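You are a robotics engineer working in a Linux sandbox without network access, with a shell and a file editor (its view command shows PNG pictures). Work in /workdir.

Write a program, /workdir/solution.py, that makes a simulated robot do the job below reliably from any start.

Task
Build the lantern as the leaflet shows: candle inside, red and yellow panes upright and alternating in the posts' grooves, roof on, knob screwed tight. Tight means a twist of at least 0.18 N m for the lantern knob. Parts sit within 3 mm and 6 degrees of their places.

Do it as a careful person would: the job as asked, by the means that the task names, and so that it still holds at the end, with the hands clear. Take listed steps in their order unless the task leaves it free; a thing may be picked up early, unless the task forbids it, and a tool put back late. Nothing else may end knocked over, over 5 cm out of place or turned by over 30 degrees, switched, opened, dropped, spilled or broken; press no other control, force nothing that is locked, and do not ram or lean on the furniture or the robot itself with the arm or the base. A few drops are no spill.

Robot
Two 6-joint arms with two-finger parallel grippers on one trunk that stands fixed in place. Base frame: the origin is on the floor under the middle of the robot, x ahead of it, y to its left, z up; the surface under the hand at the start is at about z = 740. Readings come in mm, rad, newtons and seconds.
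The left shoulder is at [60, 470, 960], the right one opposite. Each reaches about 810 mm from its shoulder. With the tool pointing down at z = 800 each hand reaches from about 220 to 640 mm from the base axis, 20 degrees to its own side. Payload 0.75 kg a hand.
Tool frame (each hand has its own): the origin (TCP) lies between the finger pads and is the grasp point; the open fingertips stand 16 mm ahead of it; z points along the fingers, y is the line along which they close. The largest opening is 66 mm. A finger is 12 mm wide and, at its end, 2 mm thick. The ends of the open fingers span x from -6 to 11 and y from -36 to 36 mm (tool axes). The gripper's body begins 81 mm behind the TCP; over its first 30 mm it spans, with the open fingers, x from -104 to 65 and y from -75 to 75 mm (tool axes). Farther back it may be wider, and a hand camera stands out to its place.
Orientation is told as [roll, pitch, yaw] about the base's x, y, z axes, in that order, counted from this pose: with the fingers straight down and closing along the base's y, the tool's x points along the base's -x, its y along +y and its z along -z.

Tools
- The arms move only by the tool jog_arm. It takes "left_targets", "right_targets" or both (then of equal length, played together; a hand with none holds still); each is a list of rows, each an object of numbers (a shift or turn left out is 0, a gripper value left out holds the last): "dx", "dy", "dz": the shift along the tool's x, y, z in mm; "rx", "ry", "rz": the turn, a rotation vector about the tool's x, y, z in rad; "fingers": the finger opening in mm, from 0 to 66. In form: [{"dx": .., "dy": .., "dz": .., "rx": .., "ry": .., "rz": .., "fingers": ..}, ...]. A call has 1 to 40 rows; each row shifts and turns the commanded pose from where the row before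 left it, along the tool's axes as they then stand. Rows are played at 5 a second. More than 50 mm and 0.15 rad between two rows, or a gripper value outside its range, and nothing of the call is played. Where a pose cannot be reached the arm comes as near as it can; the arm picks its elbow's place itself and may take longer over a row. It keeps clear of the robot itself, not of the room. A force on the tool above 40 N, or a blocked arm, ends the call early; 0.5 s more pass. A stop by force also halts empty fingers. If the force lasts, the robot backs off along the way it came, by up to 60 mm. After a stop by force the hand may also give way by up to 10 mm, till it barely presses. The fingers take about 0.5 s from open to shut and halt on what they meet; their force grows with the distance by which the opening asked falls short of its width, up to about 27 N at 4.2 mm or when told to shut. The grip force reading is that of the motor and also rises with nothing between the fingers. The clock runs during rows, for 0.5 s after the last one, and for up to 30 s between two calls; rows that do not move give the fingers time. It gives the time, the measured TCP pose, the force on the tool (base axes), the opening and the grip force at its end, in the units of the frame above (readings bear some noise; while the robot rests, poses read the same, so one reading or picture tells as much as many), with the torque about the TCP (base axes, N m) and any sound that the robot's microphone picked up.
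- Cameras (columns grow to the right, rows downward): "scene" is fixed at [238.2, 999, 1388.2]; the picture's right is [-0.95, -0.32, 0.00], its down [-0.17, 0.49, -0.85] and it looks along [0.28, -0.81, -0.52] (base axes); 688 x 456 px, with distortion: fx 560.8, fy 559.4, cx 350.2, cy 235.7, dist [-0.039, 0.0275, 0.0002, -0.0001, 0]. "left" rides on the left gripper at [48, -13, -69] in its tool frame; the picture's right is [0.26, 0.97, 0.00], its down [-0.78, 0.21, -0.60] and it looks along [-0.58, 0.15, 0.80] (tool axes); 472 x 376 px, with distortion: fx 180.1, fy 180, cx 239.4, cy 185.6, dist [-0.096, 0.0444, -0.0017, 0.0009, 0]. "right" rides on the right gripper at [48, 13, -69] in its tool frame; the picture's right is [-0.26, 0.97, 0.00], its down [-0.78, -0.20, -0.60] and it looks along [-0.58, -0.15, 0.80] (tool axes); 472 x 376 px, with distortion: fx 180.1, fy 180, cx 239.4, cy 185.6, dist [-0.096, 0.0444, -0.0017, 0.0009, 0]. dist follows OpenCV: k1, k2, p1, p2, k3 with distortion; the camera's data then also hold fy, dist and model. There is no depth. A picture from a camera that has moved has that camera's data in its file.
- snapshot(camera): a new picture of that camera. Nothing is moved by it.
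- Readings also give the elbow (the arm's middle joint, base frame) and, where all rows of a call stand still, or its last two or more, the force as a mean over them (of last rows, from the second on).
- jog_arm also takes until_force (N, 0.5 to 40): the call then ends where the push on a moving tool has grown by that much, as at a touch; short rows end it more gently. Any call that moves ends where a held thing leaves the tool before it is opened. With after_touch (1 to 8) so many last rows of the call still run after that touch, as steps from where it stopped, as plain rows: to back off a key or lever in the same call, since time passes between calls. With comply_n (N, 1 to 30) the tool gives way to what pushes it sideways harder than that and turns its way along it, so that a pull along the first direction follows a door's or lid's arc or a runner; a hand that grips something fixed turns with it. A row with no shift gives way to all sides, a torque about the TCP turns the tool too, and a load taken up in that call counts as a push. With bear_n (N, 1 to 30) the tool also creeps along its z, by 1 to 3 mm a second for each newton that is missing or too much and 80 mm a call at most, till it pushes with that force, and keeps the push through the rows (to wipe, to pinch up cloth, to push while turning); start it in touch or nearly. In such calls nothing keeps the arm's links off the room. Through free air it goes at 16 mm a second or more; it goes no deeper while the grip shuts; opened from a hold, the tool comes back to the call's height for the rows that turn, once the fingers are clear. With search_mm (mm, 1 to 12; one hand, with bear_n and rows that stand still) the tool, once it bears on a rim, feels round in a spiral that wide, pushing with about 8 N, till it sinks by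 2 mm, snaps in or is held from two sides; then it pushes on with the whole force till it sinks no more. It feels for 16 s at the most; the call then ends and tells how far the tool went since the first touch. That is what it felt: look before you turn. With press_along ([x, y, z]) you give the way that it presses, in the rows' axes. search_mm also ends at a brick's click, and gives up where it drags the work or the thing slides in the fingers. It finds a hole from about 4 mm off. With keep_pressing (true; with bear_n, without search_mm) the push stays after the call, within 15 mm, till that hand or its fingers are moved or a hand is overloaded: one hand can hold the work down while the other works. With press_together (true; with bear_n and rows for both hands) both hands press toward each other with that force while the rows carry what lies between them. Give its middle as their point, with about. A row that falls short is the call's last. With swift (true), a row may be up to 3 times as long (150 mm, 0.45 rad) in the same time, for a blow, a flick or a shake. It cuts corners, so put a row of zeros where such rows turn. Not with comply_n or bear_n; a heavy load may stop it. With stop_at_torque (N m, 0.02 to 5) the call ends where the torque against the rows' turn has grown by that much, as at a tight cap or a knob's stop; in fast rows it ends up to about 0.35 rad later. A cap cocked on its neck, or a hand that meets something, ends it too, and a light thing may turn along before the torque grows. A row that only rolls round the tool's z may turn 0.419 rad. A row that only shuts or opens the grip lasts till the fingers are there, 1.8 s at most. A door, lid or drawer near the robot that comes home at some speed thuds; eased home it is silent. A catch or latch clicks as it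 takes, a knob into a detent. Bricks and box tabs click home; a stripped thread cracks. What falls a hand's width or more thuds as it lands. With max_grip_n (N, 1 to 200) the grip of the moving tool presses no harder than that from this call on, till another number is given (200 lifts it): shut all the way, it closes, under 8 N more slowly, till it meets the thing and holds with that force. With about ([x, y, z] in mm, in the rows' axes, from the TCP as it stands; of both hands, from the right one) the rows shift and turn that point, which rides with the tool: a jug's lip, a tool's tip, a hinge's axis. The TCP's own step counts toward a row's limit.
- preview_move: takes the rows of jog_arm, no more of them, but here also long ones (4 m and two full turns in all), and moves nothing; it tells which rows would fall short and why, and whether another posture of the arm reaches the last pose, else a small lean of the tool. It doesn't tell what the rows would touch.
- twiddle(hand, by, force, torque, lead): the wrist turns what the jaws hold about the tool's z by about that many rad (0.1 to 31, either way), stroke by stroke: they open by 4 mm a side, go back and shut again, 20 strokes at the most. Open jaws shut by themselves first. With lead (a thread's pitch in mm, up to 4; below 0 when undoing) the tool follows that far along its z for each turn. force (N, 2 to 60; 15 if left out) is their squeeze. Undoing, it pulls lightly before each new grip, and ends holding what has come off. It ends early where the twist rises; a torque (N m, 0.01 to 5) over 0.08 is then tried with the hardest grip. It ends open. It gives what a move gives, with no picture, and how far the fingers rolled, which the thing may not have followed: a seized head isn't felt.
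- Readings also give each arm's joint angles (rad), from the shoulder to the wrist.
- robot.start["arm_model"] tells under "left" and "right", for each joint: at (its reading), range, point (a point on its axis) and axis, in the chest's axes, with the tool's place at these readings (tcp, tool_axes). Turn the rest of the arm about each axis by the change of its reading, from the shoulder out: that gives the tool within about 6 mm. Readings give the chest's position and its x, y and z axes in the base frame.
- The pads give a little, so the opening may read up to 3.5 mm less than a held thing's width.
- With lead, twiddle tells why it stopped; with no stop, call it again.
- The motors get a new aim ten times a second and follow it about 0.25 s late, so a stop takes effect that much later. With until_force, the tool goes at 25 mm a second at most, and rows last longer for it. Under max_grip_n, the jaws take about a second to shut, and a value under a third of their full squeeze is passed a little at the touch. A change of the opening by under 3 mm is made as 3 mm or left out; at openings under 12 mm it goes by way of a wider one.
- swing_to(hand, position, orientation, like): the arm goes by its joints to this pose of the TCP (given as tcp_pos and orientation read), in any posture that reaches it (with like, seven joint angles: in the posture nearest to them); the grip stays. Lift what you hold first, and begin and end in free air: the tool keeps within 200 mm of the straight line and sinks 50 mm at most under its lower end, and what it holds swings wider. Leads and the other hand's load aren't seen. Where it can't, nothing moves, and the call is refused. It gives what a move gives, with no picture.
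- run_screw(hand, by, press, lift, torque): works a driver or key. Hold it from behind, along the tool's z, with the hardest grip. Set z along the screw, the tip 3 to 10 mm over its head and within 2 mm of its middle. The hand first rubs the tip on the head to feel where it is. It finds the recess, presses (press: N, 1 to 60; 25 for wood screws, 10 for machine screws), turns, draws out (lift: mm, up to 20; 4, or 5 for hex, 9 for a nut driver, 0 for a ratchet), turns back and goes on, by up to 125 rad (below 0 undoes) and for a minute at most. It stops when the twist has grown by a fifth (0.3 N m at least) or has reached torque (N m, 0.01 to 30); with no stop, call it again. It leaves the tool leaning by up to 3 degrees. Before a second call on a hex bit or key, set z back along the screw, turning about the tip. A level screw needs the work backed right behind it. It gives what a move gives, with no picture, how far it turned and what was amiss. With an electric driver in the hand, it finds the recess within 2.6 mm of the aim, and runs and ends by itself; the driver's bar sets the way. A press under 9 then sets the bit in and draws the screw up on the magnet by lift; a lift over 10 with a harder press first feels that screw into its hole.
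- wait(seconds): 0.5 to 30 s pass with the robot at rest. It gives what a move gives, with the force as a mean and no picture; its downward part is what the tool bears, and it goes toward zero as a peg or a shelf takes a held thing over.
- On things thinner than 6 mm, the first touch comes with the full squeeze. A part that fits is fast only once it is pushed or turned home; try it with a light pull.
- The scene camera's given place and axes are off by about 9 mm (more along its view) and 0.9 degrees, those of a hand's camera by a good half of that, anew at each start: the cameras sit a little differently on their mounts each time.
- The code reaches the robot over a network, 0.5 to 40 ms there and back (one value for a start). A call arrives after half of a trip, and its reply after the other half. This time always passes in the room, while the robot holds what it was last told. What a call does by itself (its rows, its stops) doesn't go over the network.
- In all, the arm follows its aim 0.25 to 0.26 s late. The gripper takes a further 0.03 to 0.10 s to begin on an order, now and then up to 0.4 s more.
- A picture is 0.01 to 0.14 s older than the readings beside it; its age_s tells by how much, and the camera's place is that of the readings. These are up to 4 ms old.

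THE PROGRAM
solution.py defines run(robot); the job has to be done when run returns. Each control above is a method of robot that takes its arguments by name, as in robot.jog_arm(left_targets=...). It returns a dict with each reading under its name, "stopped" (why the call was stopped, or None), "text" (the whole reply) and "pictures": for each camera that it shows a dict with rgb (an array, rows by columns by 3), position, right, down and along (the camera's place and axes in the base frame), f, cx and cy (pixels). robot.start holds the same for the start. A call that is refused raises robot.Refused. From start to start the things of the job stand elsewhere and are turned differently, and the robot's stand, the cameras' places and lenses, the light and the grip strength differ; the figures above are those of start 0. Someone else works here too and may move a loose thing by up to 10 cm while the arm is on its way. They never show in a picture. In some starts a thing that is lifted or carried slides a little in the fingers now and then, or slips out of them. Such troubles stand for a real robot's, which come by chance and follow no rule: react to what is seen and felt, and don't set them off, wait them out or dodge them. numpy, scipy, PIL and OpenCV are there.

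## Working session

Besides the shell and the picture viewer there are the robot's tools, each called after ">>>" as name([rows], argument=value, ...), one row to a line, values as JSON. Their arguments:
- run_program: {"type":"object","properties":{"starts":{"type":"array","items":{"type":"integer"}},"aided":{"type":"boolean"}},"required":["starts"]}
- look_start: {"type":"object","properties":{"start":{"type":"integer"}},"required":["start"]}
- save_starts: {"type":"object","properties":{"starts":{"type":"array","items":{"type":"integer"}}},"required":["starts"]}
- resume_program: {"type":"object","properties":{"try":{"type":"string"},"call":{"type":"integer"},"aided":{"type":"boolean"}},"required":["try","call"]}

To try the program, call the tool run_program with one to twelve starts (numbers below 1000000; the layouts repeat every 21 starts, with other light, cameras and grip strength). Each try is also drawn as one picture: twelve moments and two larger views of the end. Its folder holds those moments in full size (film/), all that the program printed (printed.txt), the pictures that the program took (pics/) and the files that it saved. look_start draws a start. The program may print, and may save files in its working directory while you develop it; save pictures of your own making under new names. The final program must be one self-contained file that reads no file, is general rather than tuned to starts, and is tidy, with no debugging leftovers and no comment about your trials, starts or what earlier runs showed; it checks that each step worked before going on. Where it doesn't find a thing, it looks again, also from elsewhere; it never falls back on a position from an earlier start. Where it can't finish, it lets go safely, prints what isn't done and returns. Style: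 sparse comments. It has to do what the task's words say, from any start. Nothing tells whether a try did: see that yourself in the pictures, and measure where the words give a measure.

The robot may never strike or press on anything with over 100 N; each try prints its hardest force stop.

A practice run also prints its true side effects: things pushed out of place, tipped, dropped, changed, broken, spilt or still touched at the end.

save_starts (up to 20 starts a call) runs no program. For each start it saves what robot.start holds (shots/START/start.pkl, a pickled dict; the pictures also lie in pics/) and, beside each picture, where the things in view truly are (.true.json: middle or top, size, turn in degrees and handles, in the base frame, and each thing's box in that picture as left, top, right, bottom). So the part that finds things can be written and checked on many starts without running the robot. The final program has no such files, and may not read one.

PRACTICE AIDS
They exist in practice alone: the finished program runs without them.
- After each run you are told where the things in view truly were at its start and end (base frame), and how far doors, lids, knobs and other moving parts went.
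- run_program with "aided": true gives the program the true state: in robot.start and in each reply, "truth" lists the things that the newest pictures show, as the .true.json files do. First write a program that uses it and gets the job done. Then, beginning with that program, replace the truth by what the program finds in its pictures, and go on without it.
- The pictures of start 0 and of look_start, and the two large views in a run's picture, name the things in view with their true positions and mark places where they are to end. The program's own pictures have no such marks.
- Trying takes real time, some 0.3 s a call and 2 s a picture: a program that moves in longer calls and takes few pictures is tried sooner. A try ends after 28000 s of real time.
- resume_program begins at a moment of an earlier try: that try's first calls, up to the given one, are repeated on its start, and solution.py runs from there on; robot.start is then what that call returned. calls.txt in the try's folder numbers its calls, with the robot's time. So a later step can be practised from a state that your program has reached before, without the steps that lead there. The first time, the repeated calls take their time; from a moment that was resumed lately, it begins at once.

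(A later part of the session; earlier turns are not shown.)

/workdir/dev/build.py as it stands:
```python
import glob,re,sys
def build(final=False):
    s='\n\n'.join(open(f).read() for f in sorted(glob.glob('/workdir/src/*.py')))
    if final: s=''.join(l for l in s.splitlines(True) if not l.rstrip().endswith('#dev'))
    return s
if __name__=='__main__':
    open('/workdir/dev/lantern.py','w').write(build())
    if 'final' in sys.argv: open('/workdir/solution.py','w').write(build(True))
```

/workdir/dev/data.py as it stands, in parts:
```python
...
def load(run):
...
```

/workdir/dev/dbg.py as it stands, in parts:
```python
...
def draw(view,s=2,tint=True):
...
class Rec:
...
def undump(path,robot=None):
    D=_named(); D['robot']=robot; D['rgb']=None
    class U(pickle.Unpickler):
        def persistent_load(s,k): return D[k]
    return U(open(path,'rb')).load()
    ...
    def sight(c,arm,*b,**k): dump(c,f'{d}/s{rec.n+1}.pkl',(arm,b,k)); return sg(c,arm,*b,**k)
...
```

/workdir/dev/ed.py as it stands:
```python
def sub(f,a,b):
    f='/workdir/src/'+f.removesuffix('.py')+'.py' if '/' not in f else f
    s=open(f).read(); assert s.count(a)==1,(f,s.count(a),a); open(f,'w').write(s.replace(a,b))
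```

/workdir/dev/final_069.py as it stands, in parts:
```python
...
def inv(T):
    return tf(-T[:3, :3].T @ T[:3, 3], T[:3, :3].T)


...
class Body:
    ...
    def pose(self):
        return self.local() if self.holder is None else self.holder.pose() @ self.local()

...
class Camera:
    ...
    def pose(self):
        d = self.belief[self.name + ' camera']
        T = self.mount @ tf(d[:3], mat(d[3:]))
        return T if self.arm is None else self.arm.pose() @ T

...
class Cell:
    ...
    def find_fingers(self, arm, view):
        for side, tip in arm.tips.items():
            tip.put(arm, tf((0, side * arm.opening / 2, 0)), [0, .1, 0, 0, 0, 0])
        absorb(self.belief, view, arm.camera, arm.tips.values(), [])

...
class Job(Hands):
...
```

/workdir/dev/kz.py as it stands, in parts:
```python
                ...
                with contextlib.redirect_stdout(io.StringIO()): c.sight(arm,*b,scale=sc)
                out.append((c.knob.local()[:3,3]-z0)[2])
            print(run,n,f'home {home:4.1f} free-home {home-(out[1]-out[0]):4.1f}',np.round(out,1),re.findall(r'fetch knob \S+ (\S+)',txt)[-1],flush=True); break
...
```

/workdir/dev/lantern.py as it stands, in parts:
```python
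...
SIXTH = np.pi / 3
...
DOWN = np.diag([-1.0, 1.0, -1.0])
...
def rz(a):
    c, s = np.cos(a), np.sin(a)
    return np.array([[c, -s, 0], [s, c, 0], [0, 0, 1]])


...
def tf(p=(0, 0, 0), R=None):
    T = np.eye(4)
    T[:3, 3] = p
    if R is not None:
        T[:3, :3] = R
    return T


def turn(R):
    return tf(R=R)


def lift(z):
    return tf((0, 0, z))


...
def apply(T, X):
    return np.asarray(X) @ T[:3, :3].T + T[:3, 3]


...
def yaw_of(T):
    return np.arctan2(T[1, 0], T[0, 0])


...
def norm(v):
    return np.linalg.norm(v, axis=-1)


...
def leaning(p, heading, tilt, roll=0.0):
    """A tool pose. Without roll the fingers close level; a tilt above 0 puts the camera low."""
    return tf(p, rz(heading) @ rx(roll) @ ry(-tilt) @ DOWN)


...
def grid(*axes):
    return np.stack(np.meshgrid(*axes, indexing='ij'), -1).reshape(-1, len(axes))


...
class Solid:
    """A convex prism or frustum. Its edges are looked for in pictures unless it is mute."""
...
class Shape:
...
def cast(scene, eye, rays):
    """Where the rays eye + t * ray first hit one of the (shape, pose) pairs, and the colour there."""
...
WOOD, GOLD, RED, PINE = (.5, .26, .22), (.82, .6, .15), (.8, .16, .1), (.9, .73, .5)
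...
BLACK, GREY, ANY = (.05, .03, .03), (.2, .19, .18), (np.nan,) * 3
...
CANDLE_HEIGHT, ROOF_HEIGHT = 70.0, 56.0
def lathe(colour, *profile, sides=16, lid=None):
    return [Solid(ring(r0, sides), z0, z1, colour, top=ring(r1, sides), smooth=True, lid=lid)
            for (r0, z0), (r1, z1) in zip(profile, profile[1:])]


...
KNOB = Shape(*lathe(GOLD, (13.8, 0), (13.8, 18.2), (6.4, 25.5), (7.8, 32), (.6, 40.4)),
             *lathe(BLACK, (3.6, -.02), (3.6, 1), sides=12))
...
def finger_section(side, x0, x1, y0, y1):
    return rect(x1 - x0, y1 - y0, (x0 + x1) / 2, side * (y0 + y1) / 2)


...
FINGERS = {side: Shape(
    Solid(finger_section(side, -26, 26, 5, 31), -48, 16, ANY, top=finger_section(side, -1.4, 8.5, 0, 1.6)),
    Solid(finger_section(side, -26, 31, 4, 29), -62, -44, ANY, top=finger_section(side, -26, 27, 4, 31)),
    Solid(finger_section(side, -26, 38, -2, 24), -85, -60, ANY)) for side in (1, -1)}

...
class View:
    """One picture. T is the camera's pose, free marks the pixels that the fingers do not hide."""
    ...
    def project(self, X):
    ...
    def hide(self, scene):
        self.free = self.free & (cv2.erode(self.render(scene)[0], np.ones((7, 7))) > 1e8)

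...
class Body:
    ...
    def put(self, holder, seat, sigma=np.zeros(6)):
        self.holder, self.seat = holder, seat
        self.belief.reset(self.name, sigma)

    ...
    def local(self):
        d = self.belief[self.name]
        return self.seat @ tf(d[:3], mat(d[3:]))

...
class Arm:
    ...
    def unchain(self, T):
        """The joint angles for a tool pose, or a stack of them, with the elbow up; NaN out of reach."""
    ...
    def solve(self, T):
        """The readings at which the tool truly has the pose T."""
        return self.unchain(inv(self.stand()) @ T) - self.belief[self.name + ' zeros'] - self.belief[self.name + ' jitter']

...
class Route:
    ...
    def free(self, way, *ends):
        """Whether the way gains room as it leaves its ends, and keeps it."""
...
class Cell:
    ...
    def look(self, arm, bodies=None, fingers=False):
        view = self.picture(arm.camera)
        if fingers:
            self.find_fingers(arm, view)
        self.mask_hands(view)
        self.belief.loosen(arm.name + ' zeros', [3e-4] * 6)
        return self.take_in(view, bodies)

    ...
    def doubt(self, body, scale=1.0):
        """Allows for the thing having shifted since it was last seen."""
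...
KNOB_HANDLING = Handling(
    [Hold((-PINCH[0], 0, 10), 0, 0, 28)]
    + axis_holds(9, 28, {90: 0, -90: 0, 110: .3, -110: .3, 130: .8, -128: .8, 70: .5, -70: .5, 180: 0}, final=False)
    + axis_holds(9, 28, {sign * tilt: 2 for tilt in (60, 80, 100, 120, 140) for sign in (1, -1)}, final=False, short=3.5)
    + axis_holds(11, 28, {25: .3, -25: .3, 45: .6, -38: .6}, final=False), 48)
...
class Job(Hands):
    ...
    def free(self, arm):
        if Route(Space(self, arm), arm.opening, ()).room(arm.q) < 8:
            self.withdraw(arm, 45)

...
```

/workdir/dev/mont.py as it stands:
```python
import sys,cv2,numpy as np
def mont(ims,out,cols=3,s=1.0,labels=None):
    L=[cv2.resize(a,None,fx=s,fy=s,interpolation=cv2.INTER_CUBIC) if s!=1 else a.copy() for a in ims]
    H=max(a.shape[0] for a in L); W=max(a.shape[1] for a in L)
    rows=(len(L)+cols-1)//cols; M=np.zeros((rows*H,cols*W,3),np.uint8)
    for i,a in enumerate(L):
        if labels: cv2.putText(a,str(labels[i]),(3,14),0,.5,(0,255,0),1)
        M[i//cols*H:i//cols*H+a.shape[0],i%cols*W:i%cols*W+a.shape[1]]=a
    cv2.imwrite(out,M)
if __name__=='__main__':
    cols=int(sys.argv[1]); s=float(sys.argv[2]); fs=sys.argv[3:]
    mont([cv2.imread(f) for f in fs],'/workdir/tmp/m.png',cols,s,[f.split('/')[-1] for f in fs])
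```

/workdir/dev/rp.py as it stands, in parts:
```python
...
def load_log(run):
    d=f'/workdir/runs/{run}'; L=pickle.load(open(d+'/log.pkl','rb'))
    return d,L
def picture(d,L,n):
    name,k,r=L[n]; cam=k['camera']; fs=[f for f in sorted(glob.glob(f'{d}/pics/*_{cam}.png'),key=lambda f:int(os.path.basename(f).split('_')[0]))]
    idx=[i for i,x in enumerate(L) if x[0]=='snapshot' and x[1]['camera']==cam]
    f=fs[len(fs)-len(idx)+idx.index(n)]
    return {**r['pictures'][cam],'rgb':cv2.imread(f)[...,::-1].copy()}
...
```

View /workdir/tmp/m.png

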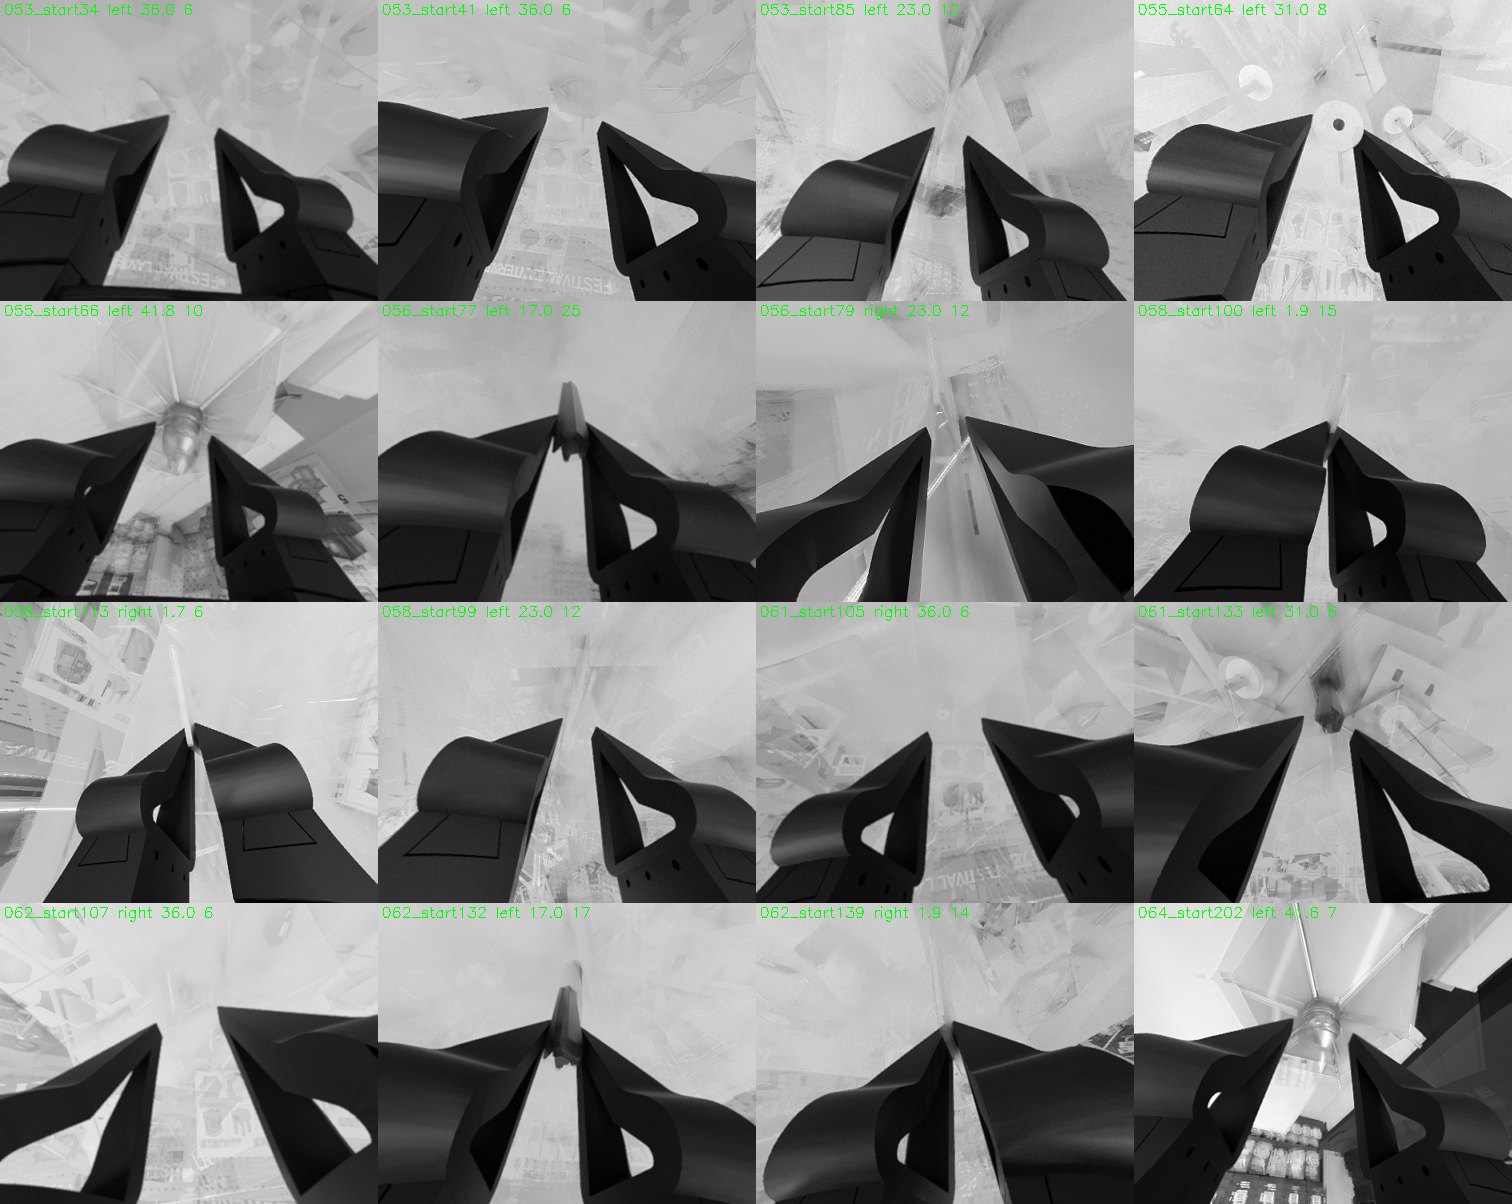

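```bash
cd /workdir/dev && cat > fm2.py <<'E'
import os; os.environ['OMP_NUM_THREADS']=os.environ['OPENBLAS_NUM_THREADS']='1'
import sys
from dbg import *
from scipy.ndimage import binary_fill_holes,label
D=[d for d in pickle.load(open('../tmp/fm.pkl','rb')) if round(d['w']) in (2,23,36,38,60) or 15<d['w']<16.6]
def view(d):
    v=View({**d['pic'],'rgb':np.dstack([d['im']]*3)}); v.T=d['T']; return v
def truth(d):
    m=d['im']<105; m=cv2.morphologyEx(m.astype('uint8'),cv2.MORPH_OPEN,np.ones((3,3))); l,n=label(m); big=np.bincount(l.ravel())>5000; big[0]=False
    return binary_fill_holes(big[l])
def model(p):
    return {s:Shape(Solid(finger_section(s,-26,p[0],p[1],p[2]),p[3],16,ANY,top=finger_section(s,-1.4,8.5,0,1.6)),
      Solid(finger_section(s,-26,p[4],p[5],p[6]),p[7],p[8],ANY,top=finger_section(s,-26,p[9],p[10],p[11])),
      Solid(finger_section(s,-26,p[12],p[13],p[14]),-85,p[7],ANY,top=finger_section(s,-26,p[4],p[5],p[6]))) for s in (1,-1)}
P0=np.array([26,5,31,-48, 31,4,29,-58,-44,27,4,31, 31,2,24.])
if __name__=='__main__':
    uv=grid(np.arange(3,472,7),np.arange(90,376,7)); S=[]
    D.sort(key=lambda d:d['T'][0,3])
    for d in D[:20]+D[20::3]:
        S.append((d,view(d).rays(uv),truth(d)[uv[:,1].astype(int),uv[:,0].astype(int)]))
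    W=1+3*np.exp(-(norm(uv-[240,190])/70)**2)
    def loss(F):
        a=b=0
        for d,rays,t in S:
            h=cast([(F[s],tf((0,s*d['w']/2,0))) for s in (1,-1)],d['T'][:3,3],rays)[0]<1e8
            a+=W[t&~h].sum(); b+=W[h&~t].sum()
        return (3*a+b)/len(S),a/len(S),b/len(S)
    print('old',loss(FINGERS),len(S)); p=P0.copy(); best=loss(model(p)); t0=time.time()
    for step in (3,2,2,1,1,1,1):
        for i in range(len(p)):
            for s in (step,-step):
                ok=False
                while True:
                    q=p.copy(); q[i]+=s; l=loss(model(q))
                    if l[0]>=best[0]: break
                    p,best,ok=q,l,True
                if ok: break
        print(step,np.round(best,1),p.tolist(),round(time.time()-t0),flush=True)
E
timeout 570 python3 fm2.py
```

```text
old (np.float64(439.7369226973162), np.float64(7.329244058705747), np.float64(417.74919052119895)) 109
3 [167.1  18.7 111.1] [20.0, 5.0, 34.0, -48.0, 22.0, 7.0, 29.0, -58.0, -44.0, 27.0, 7.0, 28.0, 16.0, 8.0, 24.0] 4
2 [144.4  25.5  67.8] [20.0, 7.0, 32.0, -48.0, 22.0, 7.0, 29.0, -58.0, -46.0, 27.0, 7.0, 30.0, 14.0, 8.0, 24.0] 7
2 [143.1  22.9  74.6] [20.0, 7.0, 34.0, -48.0, 22.0, 7.0, 29.0, -58.0, -46.0, 27.0, 7.0, 30.0, 14.0, 8.0, 24.0] 9
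1 [138.1  21.3  74.3] [20.0, 7.0, 33.0, -48.0, 22.0, 7.0, 28.0, -59.0, -45.0, 27.0, 6.0, 29.0, 16.0, 9.0, 24.0] 12
1 [135.5  22.5  68.1] [20.0, 7.0, 33.0, -48.0, 22.0, 8.0, 28.0, -59.0, -45.0, 27.0, 6.0, 29.0, 17.0, 8.0, 24.0] 15
1 [135.4  22.7  67.3] [20.0, 7.0, 33.0, -48.0, 22.0, 8.0, 28.0, -59.0, -45.0, 27.0, 6.0, 29.0, 16.0, 8.0, 24.0] 17
1 [135.4  22.7  67.3] [20.0, 7.0, 33.0, -48.0, 22.0, 8.0, 28.0, -59.0, -45.0, 27.0, 6.0, 29.0, 16.0, 8.0, 24.0] 20
```

```bash
cd /workdir/dev && cat > fm3.py <<'E'
from fm2 import *
def model(p):
    R=[(-85,*p[:3]),*p[3:].reshape(-1,4),(16,8.5,0,1.6)]
    sec=lambda s,z,*r: finger_section(s,-26 if z<0 else -1.4,*r)
    return {s:Shape(*[Solid(sec(s,*a),a[0],b[0],ANY,top=sec(s,*b)) for a,b in zip(R,R[1:])]) for s in (1,-1)}
if __name__=='__main__':
    uv=grid(np.arange(3,472,7),np.arange(90,376,7)); S=[]
    D.sort(key=lambda d:d['T'][0,3])
    for d in D[:20]+D[20::2]:
        S.append((d,view(d).rays(uv),truth(d)[uv[:,1].astype(int),uv[:,0].astype(int)]))
    W=1+5*np.exp(-(norm(uv-[240,190])/80)**2)
    def loss(F):
        a=b=0
        for d,rays,t in S:
            h=cast([(F[s],tf((0,s*d['w']/2,0))) for s in (1,-1)],d['T'][:3,3],rays)[0]<1e8
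            a+=W[t&~h].sum(); b+=W[h&~t].sum()
        return (3*a+b)/len(S),a/len(S),b/len(S)
    p=np.array([16,8,24, -59,22,8,28, -46,27,6,30, -40,20,6,28.]); best=loss(model(p)); print(loss(FINGERS),best); rng=np.random.default_rng(0); t0=time.time()
    while time.time()-t0<200:
        q=p+np.round(rng.normal(0,1.3,len(p))*(rng.random(len(p))<.22))
        if (q==p).all() or not q[3]<q[7]<q[11]: continue
        l=loss(model(q))
        if l[0]<best[0]: p,best=q,l
    print(np.round(best,1),p.tolist())
    from mont import mont
    ims=[];T=D[:16:2]+D[16::len(D)//8][:8]
    for d in T:
        v=view(d); im=v.rgb.copy()
        for F,col in ((FINGERS,(0,0,255)),(model(p),(0,200,0))):
            v.free[:]=True; v.hide([(F[s],tf((0,s*d['w']/2,0))) for s in (1,-1)]); im[cv2.morphologyEx(v.free.astype('uint8'),cv2.MORPH_GRADIENT,np.ones((2,2)))>0]=col
        ims.append(im)
    mont(ims,'../tmp/m.png',4,.8,[f"{d['run']} {d['w']} {d['T'][:3,3].round()}" for d in T])
E
timeout 570 python3 fm3.py
```

```text
(np.float64(541.392402469149), np.float64(12.681292465264821), np.float64(503.34852507335455)) (np.float64(199.33627530329534), np.float64(34.546032462343554), np.float64(95.69817791626468))
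[178.   29.4  89.7] [16.0, 0.0, 26.0, -61.0, 24.0, 8.0, 26.0, -45.0, 27.0, 6.0, 29.0, -44.0, 21.0, 6.0, 27.0]
```

View /workdir/tmp/m.png

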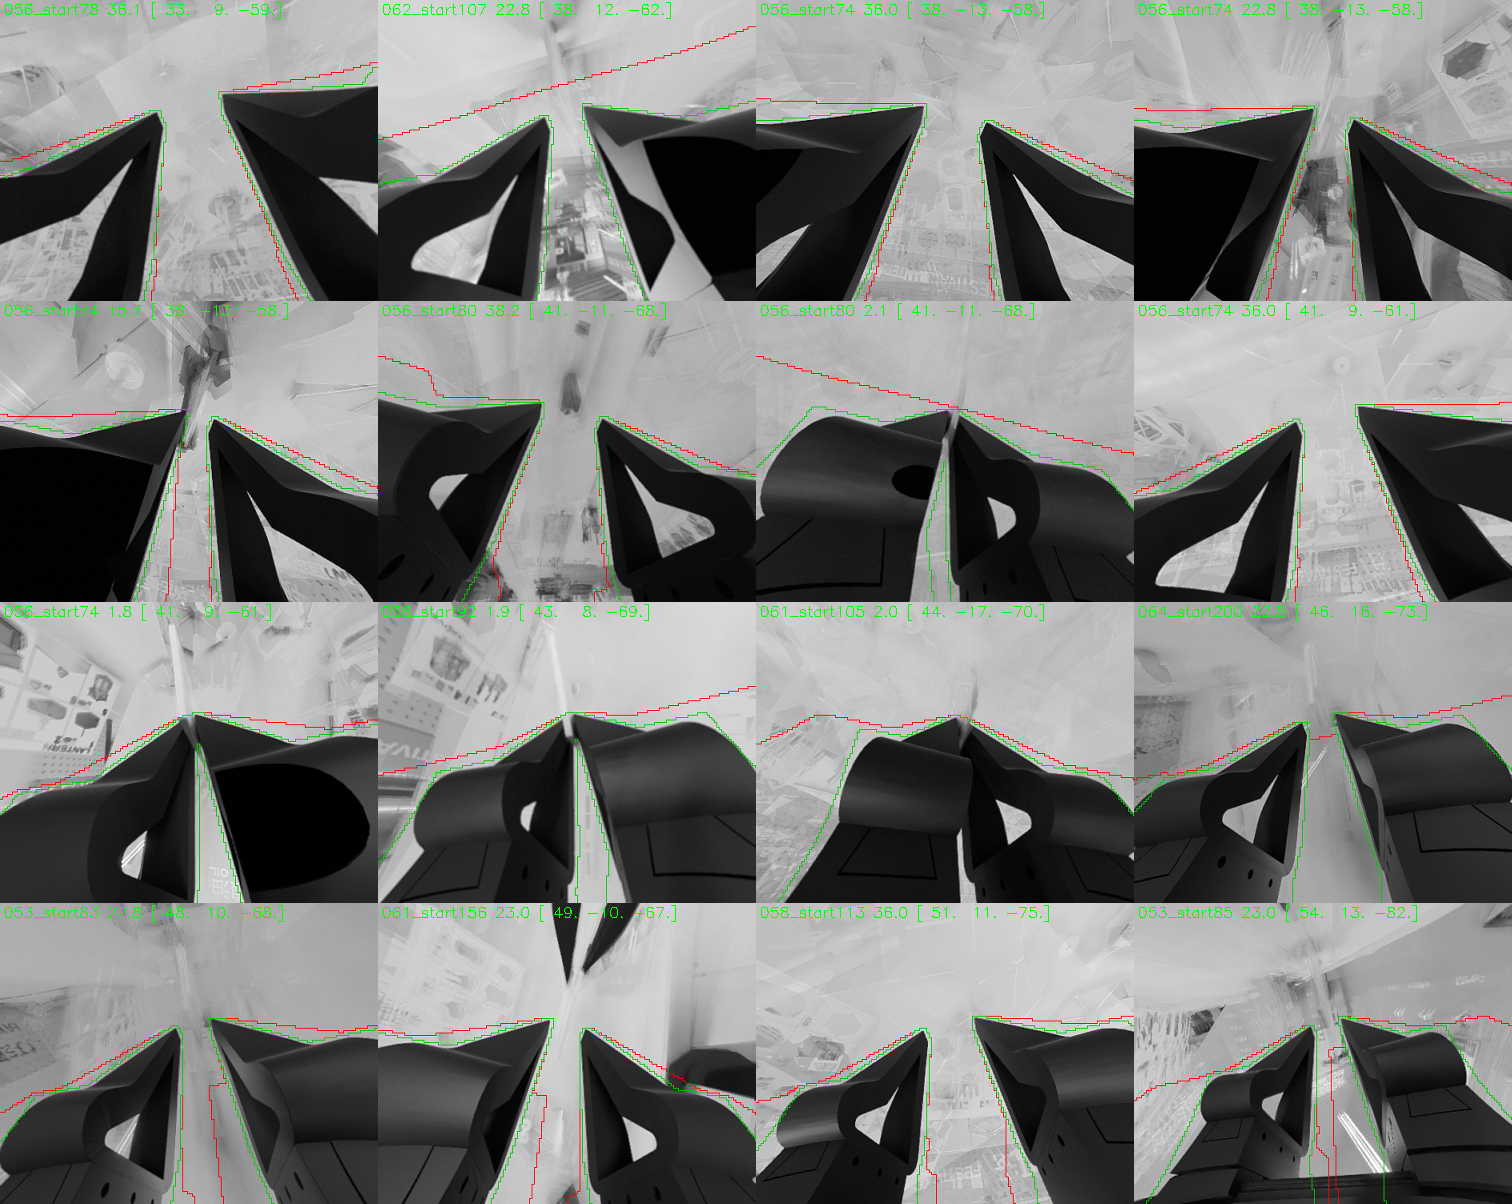

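```bash
cd /workdir/dev && python3 - <<'E'
from ed import *
sub('b_shapes','''    Solid(finger_section(side, -26, 26, 5, 31), -48, 16, ANY, top=finger_section(side, -1.4, 8.5, 0, 1.6)),
    Solid(finger_section(side, -26, 31, 4, 29), -62, -44, ANY, top=finger_section(side, -26, 27, 4, 31)),
    Solid(finger_section(side, -26, 38, -2, 24), -85, -60, ANY)) for side in (1, -1)}''',
'''    Solid(finger_section(side, -26, 22, 5.5, 28), -45, 16, ANY, top=finger_section(side, -1.4, 8.5, 0, 1.6)),
    Solid(finger_section(side, -26, 24, 7, 27), -61, -45, ANY, top=finger_section(side, -26, 27, 6, 29)),
    Solid(finger_section(side, -26, 17, 0, 26), -85, -61, ANY, top=finger_section(side, -26, 24, 7, 27)))
    for side in (1, -1)}''')
E
python3 build.py; sed -i "s/0\[3-6\]\*/0[56]*/; s/out.append((c.knob.local()\[:3,3\]-z0)\[2\])/out.append((c.knob.local()[:3,3]-z0)[2]); F=(F if len(out)>1 else '')+(f' {c.knob.fit:.2f}\/{c.knob.points}' if len(out)<3 else '')/; s/np.round(out,1),re.findall(r'fetch knob \\\\S+ (\\\\S+)',txt)\[-1\]/np.round(out,1),F/" kz.py; timeout 550 python3 kz.py | cut -c1-130
```

```text
051_start62 571 home  1.0 free-home  1.2 [-1.8 -2.  -1.  -1.9 -2.  -2.5 -2.4 -2.1]  0.66/76 0.68/74
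051_start91 491 home  2.9 free-home  2.9 [-1.  -1.  -0.3 -0.9 -1.  -1.6 -1.2 -1.2]  0.73/71 0.75/71
053_start34 440 home  1.0 free-home  1.4 [-1.1 -1.6 -0.3 -1.2 -1.4 -2.  -1.8 -1.6]  0.58/67 0.59/68
053_start38 471 home  0.8 free-home  0.9 [-1.1 -1.2 -0.7 -1.1 -1.2 -1.4 -1.3 -1.2]  0.87/70 0.87/70
053_start41 567 home  2.7 free-home  2.6 [-0.2 -0.   0.5  0.3  0.2 -2.  -1.4 -1.2]  0.69/77 0.66/79
053_start83 489 home  2.2 free-home  2.3 [-0.3 -0.4 -0.1 -0.5 -0.4 -0.6 -0.5 -0.5]  0.85/87 0.86/90
053_start85 450 home  1.6 free-home  1.5 [2.1 2.2 2.5 2.2 2.2 1.6 2.1 2.2]  0.79/71 0.82/70
055_start112 455 home  1.4 free-home  1.6 [-1.2 -1.3 -0.7 -1.3 -1.4 -1.7 -1.5 -1.4]  0.71/75 0.72/73
055_start36 446 home  2.8 free-home  3.1 [-1.  -1.3 -0.5 -1.2 -1.2 -1.5 -1.4 -1.3]  0.87/68 0.91/68
055_start64 447 home  0.9 free-home  1.3 [-0.7 -1.1 -0.1 -0.9 -1.  -1.3 -1.2 -1.1]  0.77/68 0.87/68
055_start65 492 home  1.2 free-home  1.4 [-0.6 -0.8  0.  -0.6 -0.7 -1.3 -1.1 -1. ]  0.75/73 0.76/77
055_start66 447 home  1.8 free-home  2.2 [-1.9 -2.3 -1.4 -2.1 -2.2 -2.3 -2.3 -2.3]  0.95/65 0.95/65
055_start73 530 home  1.7 free-home  1.6 [0.6 0.7 0.9 0.7 0.7 0.2 0.6 0.7]  0.82/67 0.82/67
056_start74 489 home  1.9 free-home  2.4 [-5.1 -5.5 -4.6 -5.4 -5.5 -5.4 -5.5 -5.5]  0.77/101 0.79/102
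056_start77 489 home  1.4 free-home  1.5 [-1.3 -1.4 -0.8 -1.3 -1.3 -1.7 -1.9 -1.9]  0.85/77 0.84/76
056_start78 456 home  1.8 free-home  1.9 [-1.2 -1.2 -0.8 -1.1 -1.2 -1.5 -1.3 -1.3]  0.88/72 0.88/72
056_start79 494 home  0.9 free-home  0.9 [-0.2 -0.2  0.  -0.2 -0.2 -0.4 -0.3 -0.2]  0.84/81 0.84/81
056_start80 500 home  1.9 free-home  2.5 [-1.9 -2.5 -1.2 -2.1 -2.3 -3.1 -3.1 -3. ]  0.88/80 0.91/80
056_start81 475 home  1.4 free-home  1.6 [-5.6 -5.8 -5.2 -5.6 -5.8 -6.  -5.8 -5.9]  0.88/72 0.92/70
058_start100 488 home  2.4 free-home  2.5 [1.6 1.5 2.  1.6 1.6 1.2 1.4 1.5]  0.97/74 0.97/74
058_start101 441 home  1.6 free-home  1.9 [-1.4 -1.7 -0.5 -1.5 -1.6 -2.1 -1.9 -1.9]  0.82/77 0.82/77
058_start113 508 home  1.2 free-home  1.4 [-1.5 -1.7 -0.8 -1.2  3.4 -3.9 -5.2 -5.2]  0.83/83 0.82/80
058_start92 761 home  1.9 free-home  2.1 [-0.7 -0.9 -0.3 -0.8 -0.8 -1.  -0.9 -0.9]  0.84/86 0.85/88
058_start98 461 home  2.1 free-home  2.2 [-2.  -2.1 -1.6 -2.  -2.1 -2.3 -2.2 -2.1]  0.90/78 0.89/78
058_start99 443 home  1.6 free-home  1.7 [-0.2 -0.4  0.2 -0.3 -0.4 -0.7 -0.5 -0.5]  0.82/80 0.83/81
061_start104 564 home  2.4 free-home  2.4 [-0.3 -0.3  0.5 -0.1 -0.2 -1.3 -0.6 -0.5]  0.76/82 0.76/85
061_start105 456 home -1.7 free-home -1.0 [-2.7 -3.4 -1.5 -3.3 -3.4 -3.2 -3.5 -3.5]  0.65/77 0.70/79
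061_start111 688 home  0.3 free-home  0.5 [-0.7 -0.9  0.1 -0.8 -0.9 -1.4 -4.1 -4.3]  0.75/67 0.78/68
061_start115 645 home  1.5 free-home  1.2 [2.  2.3 2.6 2.4 2.4 1.2 2.2 2.2]  0.89/77 0.88/77
061_start133 478 home  2.2 free-home  2.4 [-1.1 -1.2 -0.8 -1.1 -1.2 -1.5 -1.4 -1.3]  0.86/79 0.91/80
061_start156 518 home  0.9 free-home  1.1 [-0.1 -0.3  0.1 -0.2 -0.2 -0.4 -0.3 -0.3]  0.86/77 0.85/80
062_start107 520 home  1.5 free-home  2.1 [-2.  -2.6 -1.4 -2.3 -2.5 -2.6 -2.8 -2.8]  0.78/70 0.77/69
062_start108 455 home  1.8 free-home  1.9 [ 0.  -0.   0.6  0.1 -0.  -0.4 -0.2 -0.1]  0.69/83 0.75/80
062_start117 484 home  1.3 free-home  1.5 [-1.2 -1.4 -0.9 -1.3 -1.4 -1.6 -1.7 -1.6]  0.76/76 0.77/76
062_start132 485 home  2.4 free-home  2.7 [-1.3 -1.7 -0.9 -1.5 -1.6 -1.8 -1.8 -1.7]  0.81/84 0.87/86
062_start139 497 home  2.3 free-home  2.5 [-0.2 -0.4  0.4 -0.1 -0.3 -0.6 -0.5 -0.4]  0.65/73 0.65/73
064_start201 564 home  2.3 free-home  2.5 [-1.2 -1.4 -0.8 -1.2 -1.4 -1.6 -1.4 -1.4]  0.84/83 0.85/86
064_start202 456 home  2.0 free-home  2.1 [-0.3 -0.4  0.2 -0.3 -0.3 -0.7 -0.4 -0.4]  0.87/72 0.87/72
064_start204 708 home  1.5 free-home  1.7 [-1.2 -1.5 -0.7 -1.3 -1.4 -1.7 -1.6 -1.5]  0.78/81 0.82/82
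065_start203 73 home  1.3 free-home  2.5 [-1.8 -3.  -0.4 -1.9 -2.2 -2.3 -2.4 -2.9]  0.81/81 0.82/82
066_start204 50 home  1.9 free-home  1.9 [-1.  -1.  -0.7 -1.  -1.  -1.4 -1.2 -1.2]  0.79/76 0.79/77
069_start204 213 home  2.1 free-home  2.3 [-1.3 -1.6 -0.9 -1.4 -1.5 -1.8 -1.6 -1.6]  0.82/75 0.78/75
```

```bash
cd /workdir/dev && ls ../runs/070_start209/pics | head -12; cat ../runs/070_start209/pics/562_left.json | head -c 700; python3 - <<'E'
import sys,cv2,glob,json
from dbg import *
from rp import load_log
import importlib.util
sp_=importlib.util.spec_from_file_location('old','final_069.py'); old=importlib.util.module_from_spec(sp_); sp_.loader.exec_module(old)
d,L=load_log('064_start201')
class R: start=L[0][2]
c=Job(R); arm=c.left
def V(f):
    j=json.load(open(f[:-4]+'.json')); v=View({**j,'rgb':cv2.imread(f)[...,::-1].copy()}); v.camera=arm.camera; v.T=arm.camera.pose(); return v
fs=sorted(glob.glob('../runs/070_start209/pics/*_left.png'))[1:7]
arm.opening=36
for f in fs:
    c.find_fingers(arm,V(f)); print((inv(arm.pose())@arm.camera.pose())[:3,3].round(1),[t.fit for t in arm.tips.values()])
v=V('../runs/070_start209/pics/562_left.png'); im=v.rgb[...,::-1].copy()
for F,col in ((old.FINGERS,(255,0,0)),(FINGERS,(0,200,0))):
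    v.free[:]=True; v.hide([(F[s],arm.pose()@tf((0,s*27.7/2,0))) for s in (1,-1)]); im[cv2.morphologyEx(v.free.astype('uint8'),cv2.MORPH_GRADIENT,np.ones((2,2)))>0]=col
cv2.imwrite('../tmp/m.png',cv2.resize(im,None,fx=2,fy=2))
E
```

```text
000_left.json
000_left.png
000_right.json
000_right.png
000_scene.json
000_scene.png
007_left.json
007_left.png
009_left.json
009_left.png
012_left.json
012_left.png
{"position": [422.2, 151.0, 1045.4], "right": [0.4184, 0.9079, 0.0252], "down": [0.7113, -0.3447, 0.6125], "along": [0.5647, -0.2384, -0.7901], "f": 180.1, "cx": 239.4, "cy": 185.6, "fy": 180.0, "dist": [-0.096, 0.0444, -0.0017, 0.0009, 0], "model": "radial", "age_s": 0.031}[ 52.  -10.4 -70.4] [np.float64(1.0), np.float64(0.9152542372881356)]
[ 52.2 -10.4 -70.6] [np.float64(0.9509803921568627), np.float64(0.9441340782122905)]
[ 52.1 -10.4 -70.6] [np.float64(0.8529411764705882), np.float64(1.0)]
[ 52.2 -10.3 -70.6] [np.float64(0.9509803921568627), np.float64(1.0)]
[ 52.1 -10.4 -70.7] [np.float64(0.8823529411764707), np.float64(0.7486033519553074)]
[ 52.1 -10.4 -70.7] [np.float64(1.0), np.float64(0.7344632768361582)]
```

View /workdir/tmp/m.png

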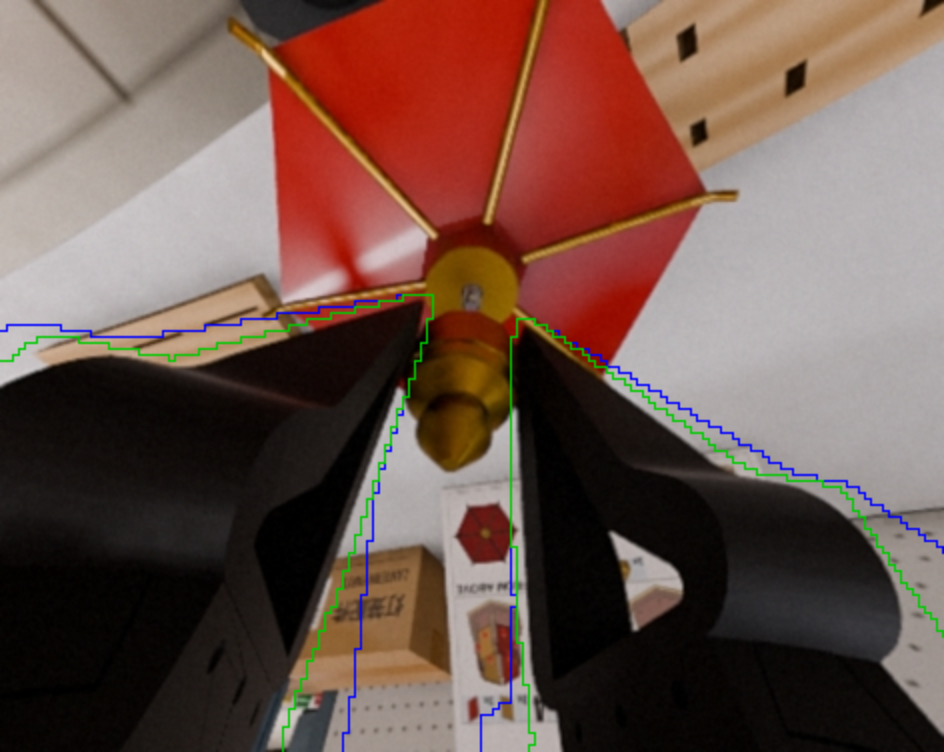

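```bash
cd /workdir/dev && cat > k209.py <<'E'
import sys,cv2,glob,json
from dbg import *
from rp import load_log
from mont import mont
d,L=load_log('064_start201')
class R: start=L[0][2]
c=Job(R); arm=c.left
def V(f):
    j=json.load(open(f[:-4]+'.json')); v=View({**j,'rgb':cv2.imread(f)[...,::-1].copy()}); v.camera=arm.camera; v.T=arm.camera.pose(); v.reading=arm.reply; return v
fs=sorted(glob.glob('../runs/070_start209/pics/*_left.png'))[1:7]
arm.opening=36
for f in fs: c.find_fingers(arm,V(f))
arm.opening=27.7; F='../runs/070_start209/pics/562_left.png'
v=V(F); arm.q=arm.unchain(v.told@inv(arm.camera.mount)); c.right.q=c.right.solve(leaning((330,-520,1050),0,0))
# true tool is upright
T=arm.pose(); G=leaning(T[:3,3],yaw_of(T@turn(DOWN)),0); arm.q=arm.solve(G)
c.picture=lambda cam: V(F)
hold=KNOB_HANDLING.holds[0]; K=arm.pose()@inv(hold.pose)
best=(0,)
x,P=c.belief.x.copy(),c.belief.P.copy()
for a in np.linspace(0,SIXTH,12):
    c.roof.put(None,K@lift(-32-ROOF_HEIGHT)@turn(rz(a)),[4,4,4,.03,.03,.05]); x,P=c.belief.x.copy(),c.belief.P.copy(); c.look(arm,[c.roof])
    best=max(best,(c.roof.fit,c.roof.pose()@np.eye(4),inv(arm.pose())@c.roof.pose()),key=first); c.belief.x,c.belief.P=x,P
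print('roof',best[0]); c.roof.put(None,arm.pose()@best[2],[1,1,1,.01,.01,.01]); print('boss in tool',apply(best[2],(0,0,56)),best[2][:3,2])
if __name__=='__main__':
  ims=[];lab=[]
  for dx,dz,sc in ((0,0,1.4),(0,0,5),(-4,0,1.4),(-4,0,5),(0,-4,1.4),(0,-4,5),(-4,-4,1.4),(-4,-4,5)):
    c.knob.put(arm,tf((dx,0,dz))@inv(hold.pose)); c.doubt(c.knob,sc); x,P=c.belief.x.copy(),c.belief.P.copy(); v=c.look(arm)
    for b,E in v.outlines.items(): E.final=v.project(apply(b.pose(),E.X))
    l=c.knob.local(); s=f'{dx} {dz} {sc} {(l[:3,3]-inv(hold.pose)[:3,3]).round(1)} {(l[:2,2]*57).round(1)} {c.knob.fit:.2f}/{c.knob.points}'; print(s)
    ims.append(draw(v,4)[540:1000,700:1150]); lab.append(s); c.belief.x,c.belief.P=x,P
  mont(ims,'../tmp/m.png',4,.9,lab)
E
python3 k209.py
```

```text
roof 0.8025071915368618
boss in tool [-1.31  0.67 51.17] [-0.01 -0.01 -1.  ]
0 0 1.4 [-2.8 -0.2 -7.4] [ 0.4 -1.3] 0.87/82
0 0 5 [-2.4 -0.2 -8.1] [ 1.  -1.8] 0.88/81
-4 0 1.4 [-3.1 -0.2 -7.1] [ 0.3 -1.3] 0.87/82
-4 0 5 [-2.5 -0.2 -8. ] [ 0.8 -1.8] 0.92/79
0 -4 1.4 [-2.5 -0.3 -7.8] [ 0.5 -1.4] 0.88/82
0 -4 5 [-2.4 -0.2 -8.1] [ 1.  -1.8] 0.88/81
-4 -4 1.4 [-2.8 -0.2 -7.6] [ 0.5 -1.4] 0.87/82
-4 -4 5 [-2.4 -0.2 -8.1] [ 1.  -1.8] 0.88/81
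```

View /workdir/tmp/m.png

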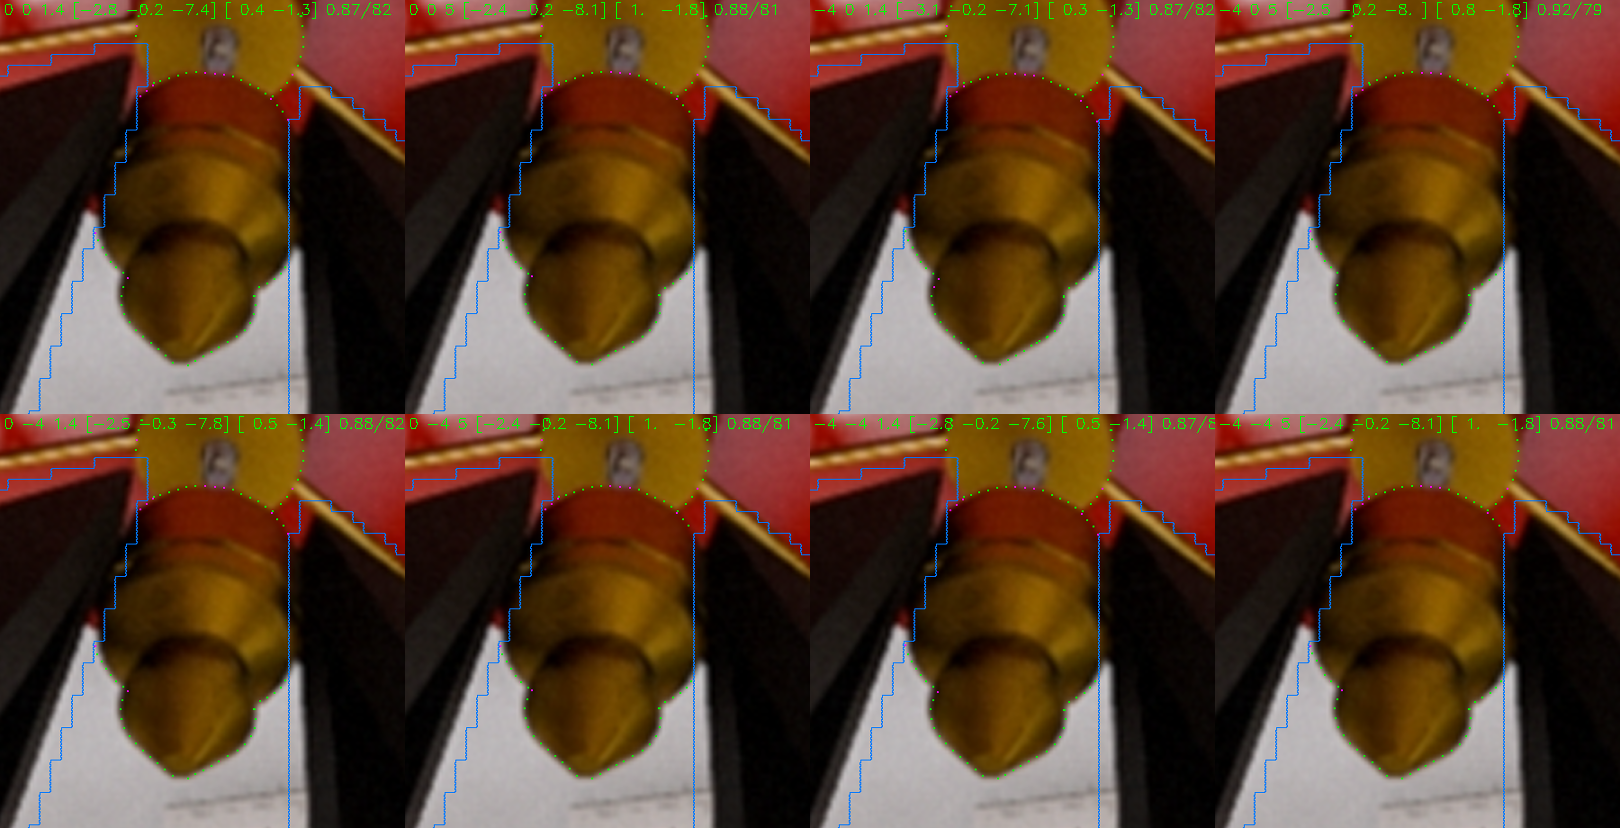

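```bash
cd /workdir/dev && cat > kz2.py <<'E'
import os; os.environ['OMP_NUM_THREADS']=os.environ['OPENBLAS_NUM_THREADS']='1'
import glob,io,contextlib,re,sys
from dbg import *
from rp import load_log,picture
CASES=[l.split() for l in '''051_start62 571,051_start91 491,053_start34 440,053_start38 471,053_start41 567,053_start83 489,053_start85 450,055_start112 455,055_start36 446,055_start64 447,055_start65 492,055_start66 447,055_start73 530,056_start74 489,056_start77 489,056_start78 456,056_start79 494,056_start80 500,056_start81 475,058_start100 488,058_start101 441,058_start113 508,058_start92 761,058_start98 461,058_start99 443,061_start104 564,061_start105 456,061_start111 688,061_start115 645,061_start133 478,061_start156 518,062_start107 520,062_start108 455,062_start117 484,062_start132 485,062_start139 497,064_start201 564,064_start202 456,064_start204 708,065_start203 73'''.split(',')]
class One:
    def __init__(s,p): s.p=p
    def snapshot(s,camera): return {'pictures':{camera:s.p}}
MIRROR=Shape(*lathe((.62,.17,.04),(13.8,0),(13.8,12)),*lathe(GOLD,(13.8,12),(13.8,18.2),(6.4,25.5),(7.8,32),(.6,40.4)))
def A(c,arm): c.sight(arm,c.base,c.knob)
def B(c,arm): c.sight(arm,c.knob,scale=3); c.sight(arm,c.base,c.knob)
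def C(c,arm): c.sight(arm,c.base,without=c.knob); c.sight(arm,c.knob,scale=4); c.sight(arm,c.knob,scale=2)
def D(c,arm): c.knob.shape=MIRROR; B(c,arm); c.knob.shape=KNOB
V=[globals()[k] for k in sys.argv[1]]; R={f.__name__:[] for f in V}
for run,n in CASES[int(sys.argv[2])::2]:
    n=int(n); dd,L=load_log(run); c,(arm,b,k)=undump(f'{dd}/ck/s{n}.pkl'); c.robot=One(picture(dd,L,n))
    x,P,seat=c.belief.x.copy(),c.belief.P.copy(),c.knob.seat.copy()
    with contextlib.redirect_stdout(io.StringIO()):
        A(c,arm); A(c,arm); ref=c.knob.local()[:3,3]
        for e in ((2.5,8),(0,8),(-2,6),(2,-5),(0,0)):
            for f in V:
                c.belief.x,c.belief.P=x.copy(),P.copy(); c.knob.seat=seat.copy(); c.knob.seat[[0,2],3]=ref[[0,2]]+e
                f(c,arm); R[f.__name__].append((run,e,(c.knob.local()[:3,3]-ref)[[0,2]].round(1),round(c.knob.fit,2)))
for k,r in R.items():
    bad=[x for x in r if norm(x[2])>1.8]; good=[x for x in r if norm(x[2])<=1.8]
    print(k,len(bad),'of',len(r),'good fit pct',np.percentile([x[3] for x in good],[0,5,20,50]),'mean',np.mean([x[2] for x in good],0),'sd',np.std([x[2] for x in good],0))
    if len(bad)<15: print('   ',*[f'{x[0]}{x[1]}{x[2]}{x[3]}' for x in bad])
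E
(timeout 570 python3 kz2.py ABCD 0 > ../tmp/a0.txt &  timeout 570 python3 kz2.py ABCD 1 > ../tmp/a1.txt; wait); cat ../tmp/a0.txt ../tmp/a1.txt
```

```text
A 14 of 100 good fit pct [0.57 0.62 0.72 0.82] mean [-0.07  0.16] sd [0.45 0.61]
    051_start62(2.5, 8)[2.5 8. ]0.02 051_start62(0, 8)[0. 8.]0.03 053_start34(2.5, 8)[2.5 8. ]0.03 053_start34(2, -5)[ 2.5 -2.2]0.51 053_start41(2, -5)[ 2.6 -2.5]0.64 055_start65(2.5, 8)[2.5 8. ]0.07 056_start77(2.5, 8)[2.5 8. ]0.12 058_start99(2.5, 8)[2.5 8. ]0.03 061_start105(2.5, 8)[2.5 8. ]0.07 061_start105(0, 8)[-1.9  1.7]0.6 061_start105(-2, 6)[-1.7  1.4]0.6 062_start108(2.5, 8)[2.5 8. ]0.09 062_start108(0, 8)[0. 8.]0.09 064_start204(2.5, 8)[2.5 8. ]0.04
B 12 of 100 good fit pct [0.59 0.68 0.75 0.83] mean [ 0.04 -0.04] sd [0.11 0.15]
    051_start62(2.5, 8)[2.5 8. ]0.07 051_start62(0, 8)[0. 8.]0.06 053_start34(2.5, 8)[2.5 8. ]0.06 053_start34(2, -5)[ 2.8 -2.4]0.54 053_start41(2, -5)[ 1.7 -1.4]0.63 055_start65(2.5, 8)[2.5 8. ]0.39 056_start77(2.5, 8)[2.5 8. ]0.14 058_start99(2.5, 8)[2.5 8. ]0.24 061_start105(2.5, 8)[2.5 8. ]0.12 062_start108(2.5, 8)[2.5 8. ]0.13 062_start108(0, 8)[0. 8.]0.11 064_start204(2.5, 8)[2.5 8. ]0.03
C 12 of 100 good fit pct [0.6  0.67 0.75 0.83] mean [ 0.07 -0.08] sd [0.19 0.2 ]
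    051_start62(2.5, 8)[2.5 8. ]0.08 051_start62(0, 8)[0. 8.]0.04 053_start34(2.5, 8)[2.5 8. ]0.1 053_start34(0, 8)[0. 8.]0.06 053_start34(2, -5)[ 2.9 -2.6]0.58 053_start85(2.5, 8)[ 2.4 -1.2]0.79 056_start77(2.5, 8)[2.5 8. ]0.4 058_start99(2.5, 8)[2.5 8. ]0.19 061_start105(2.5, 8)[2.5 8. ]0.16 062_start108(2.5, 8)[2.5 8. ]0.0 062_start108(0, 8)[0. 8.]0.1 064_start204(2.5, 8)[2.5 8. ]0.03
D 12 of 100 good fit pct [0.62 0.62 0.66 0.72] mean [-0.31  0.89] sd [0.21 0.45]
    053_start34(2.5, 8)[2.5 8. ]0.4 053_start41(2.5, 8)[-0.6  2.1]0.7 053_start41(0, 8)[-0.6  1.9]0.72 053_start41(-2, 6)[-0.6  2. ]0.73 053_start41(2, -5)[-0.6  2. ]0.7 053_start41(0, 0)[-0.6  2. ]0.73 055_start36(2.5, 8)[-0.8  2. ]0.83 055_start36(0, 8)[-0.7  1.8]0.79 055_start36(-2, 6)[-0.9  2.8]0.83 055_start36(2, -5)[-0.8  1.9]0.84 055_start36(0, 0)[-0.8  2. ]0.84 062_start108(2.5, 8)[-0.5  1.8]0.62
A 15 of 100 good fit pct [0.65 0.69 0.76 0.83] mean [-0.12  0.21] sd [0.4  0.59]
B 7 of 100 good fit pct [0.49 0.69 0.77 0.85] mean [ 0.06 -0.1 ] sd [0.18 0.19]
    051_start91(2.5, 8)[3.9 6.2]0.29 055_start112(2.5, 8)[2.5 8. ]0.11 061_start104(2.5, 8)[2.5 8. ]0.11 061_start104(0, 8)[0. 8.]0.04 061_start104(2, -5)[ 2.2 -2.1]0.66 062_start139(2.5, 8)[2.5 8. ]0.18 065_start203(2, -5)[ 2.1 -1.3]0.83
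C 10 of 100 good fit pct [0.65 0.71 0.78 0.86] mean [ 0.1  -0.21] sd [0.19 0.26]
    051_start91(2.5, 8)[3.9 6.2]0.16 055_start112(2.5, 8)[2.5 8. ]0.13 055_start64(2.5, 8)[2.5 8. ]0.41 061_start104(2.5, 8)[2.5 8. ]0.11 061_start104(0, 8)[0. 8.]0.09 061_start111(0, 8)[-5.3  4. ]0.67 061_start111(-2, 6)[-5.3  3.6]0.7 062_start139(2.5, 8)[2.5 8. ]0.19 065_start203(2.5, 8)[ 1.6 -1.3]0.78 065_start203(2, -5)[ 2.1 -1.2]0.84
D 22 of 100 good fit pct [0.61 0.64 0.69 0.74] mean [-0.41  0.87] sd [0.28 0.46]
```

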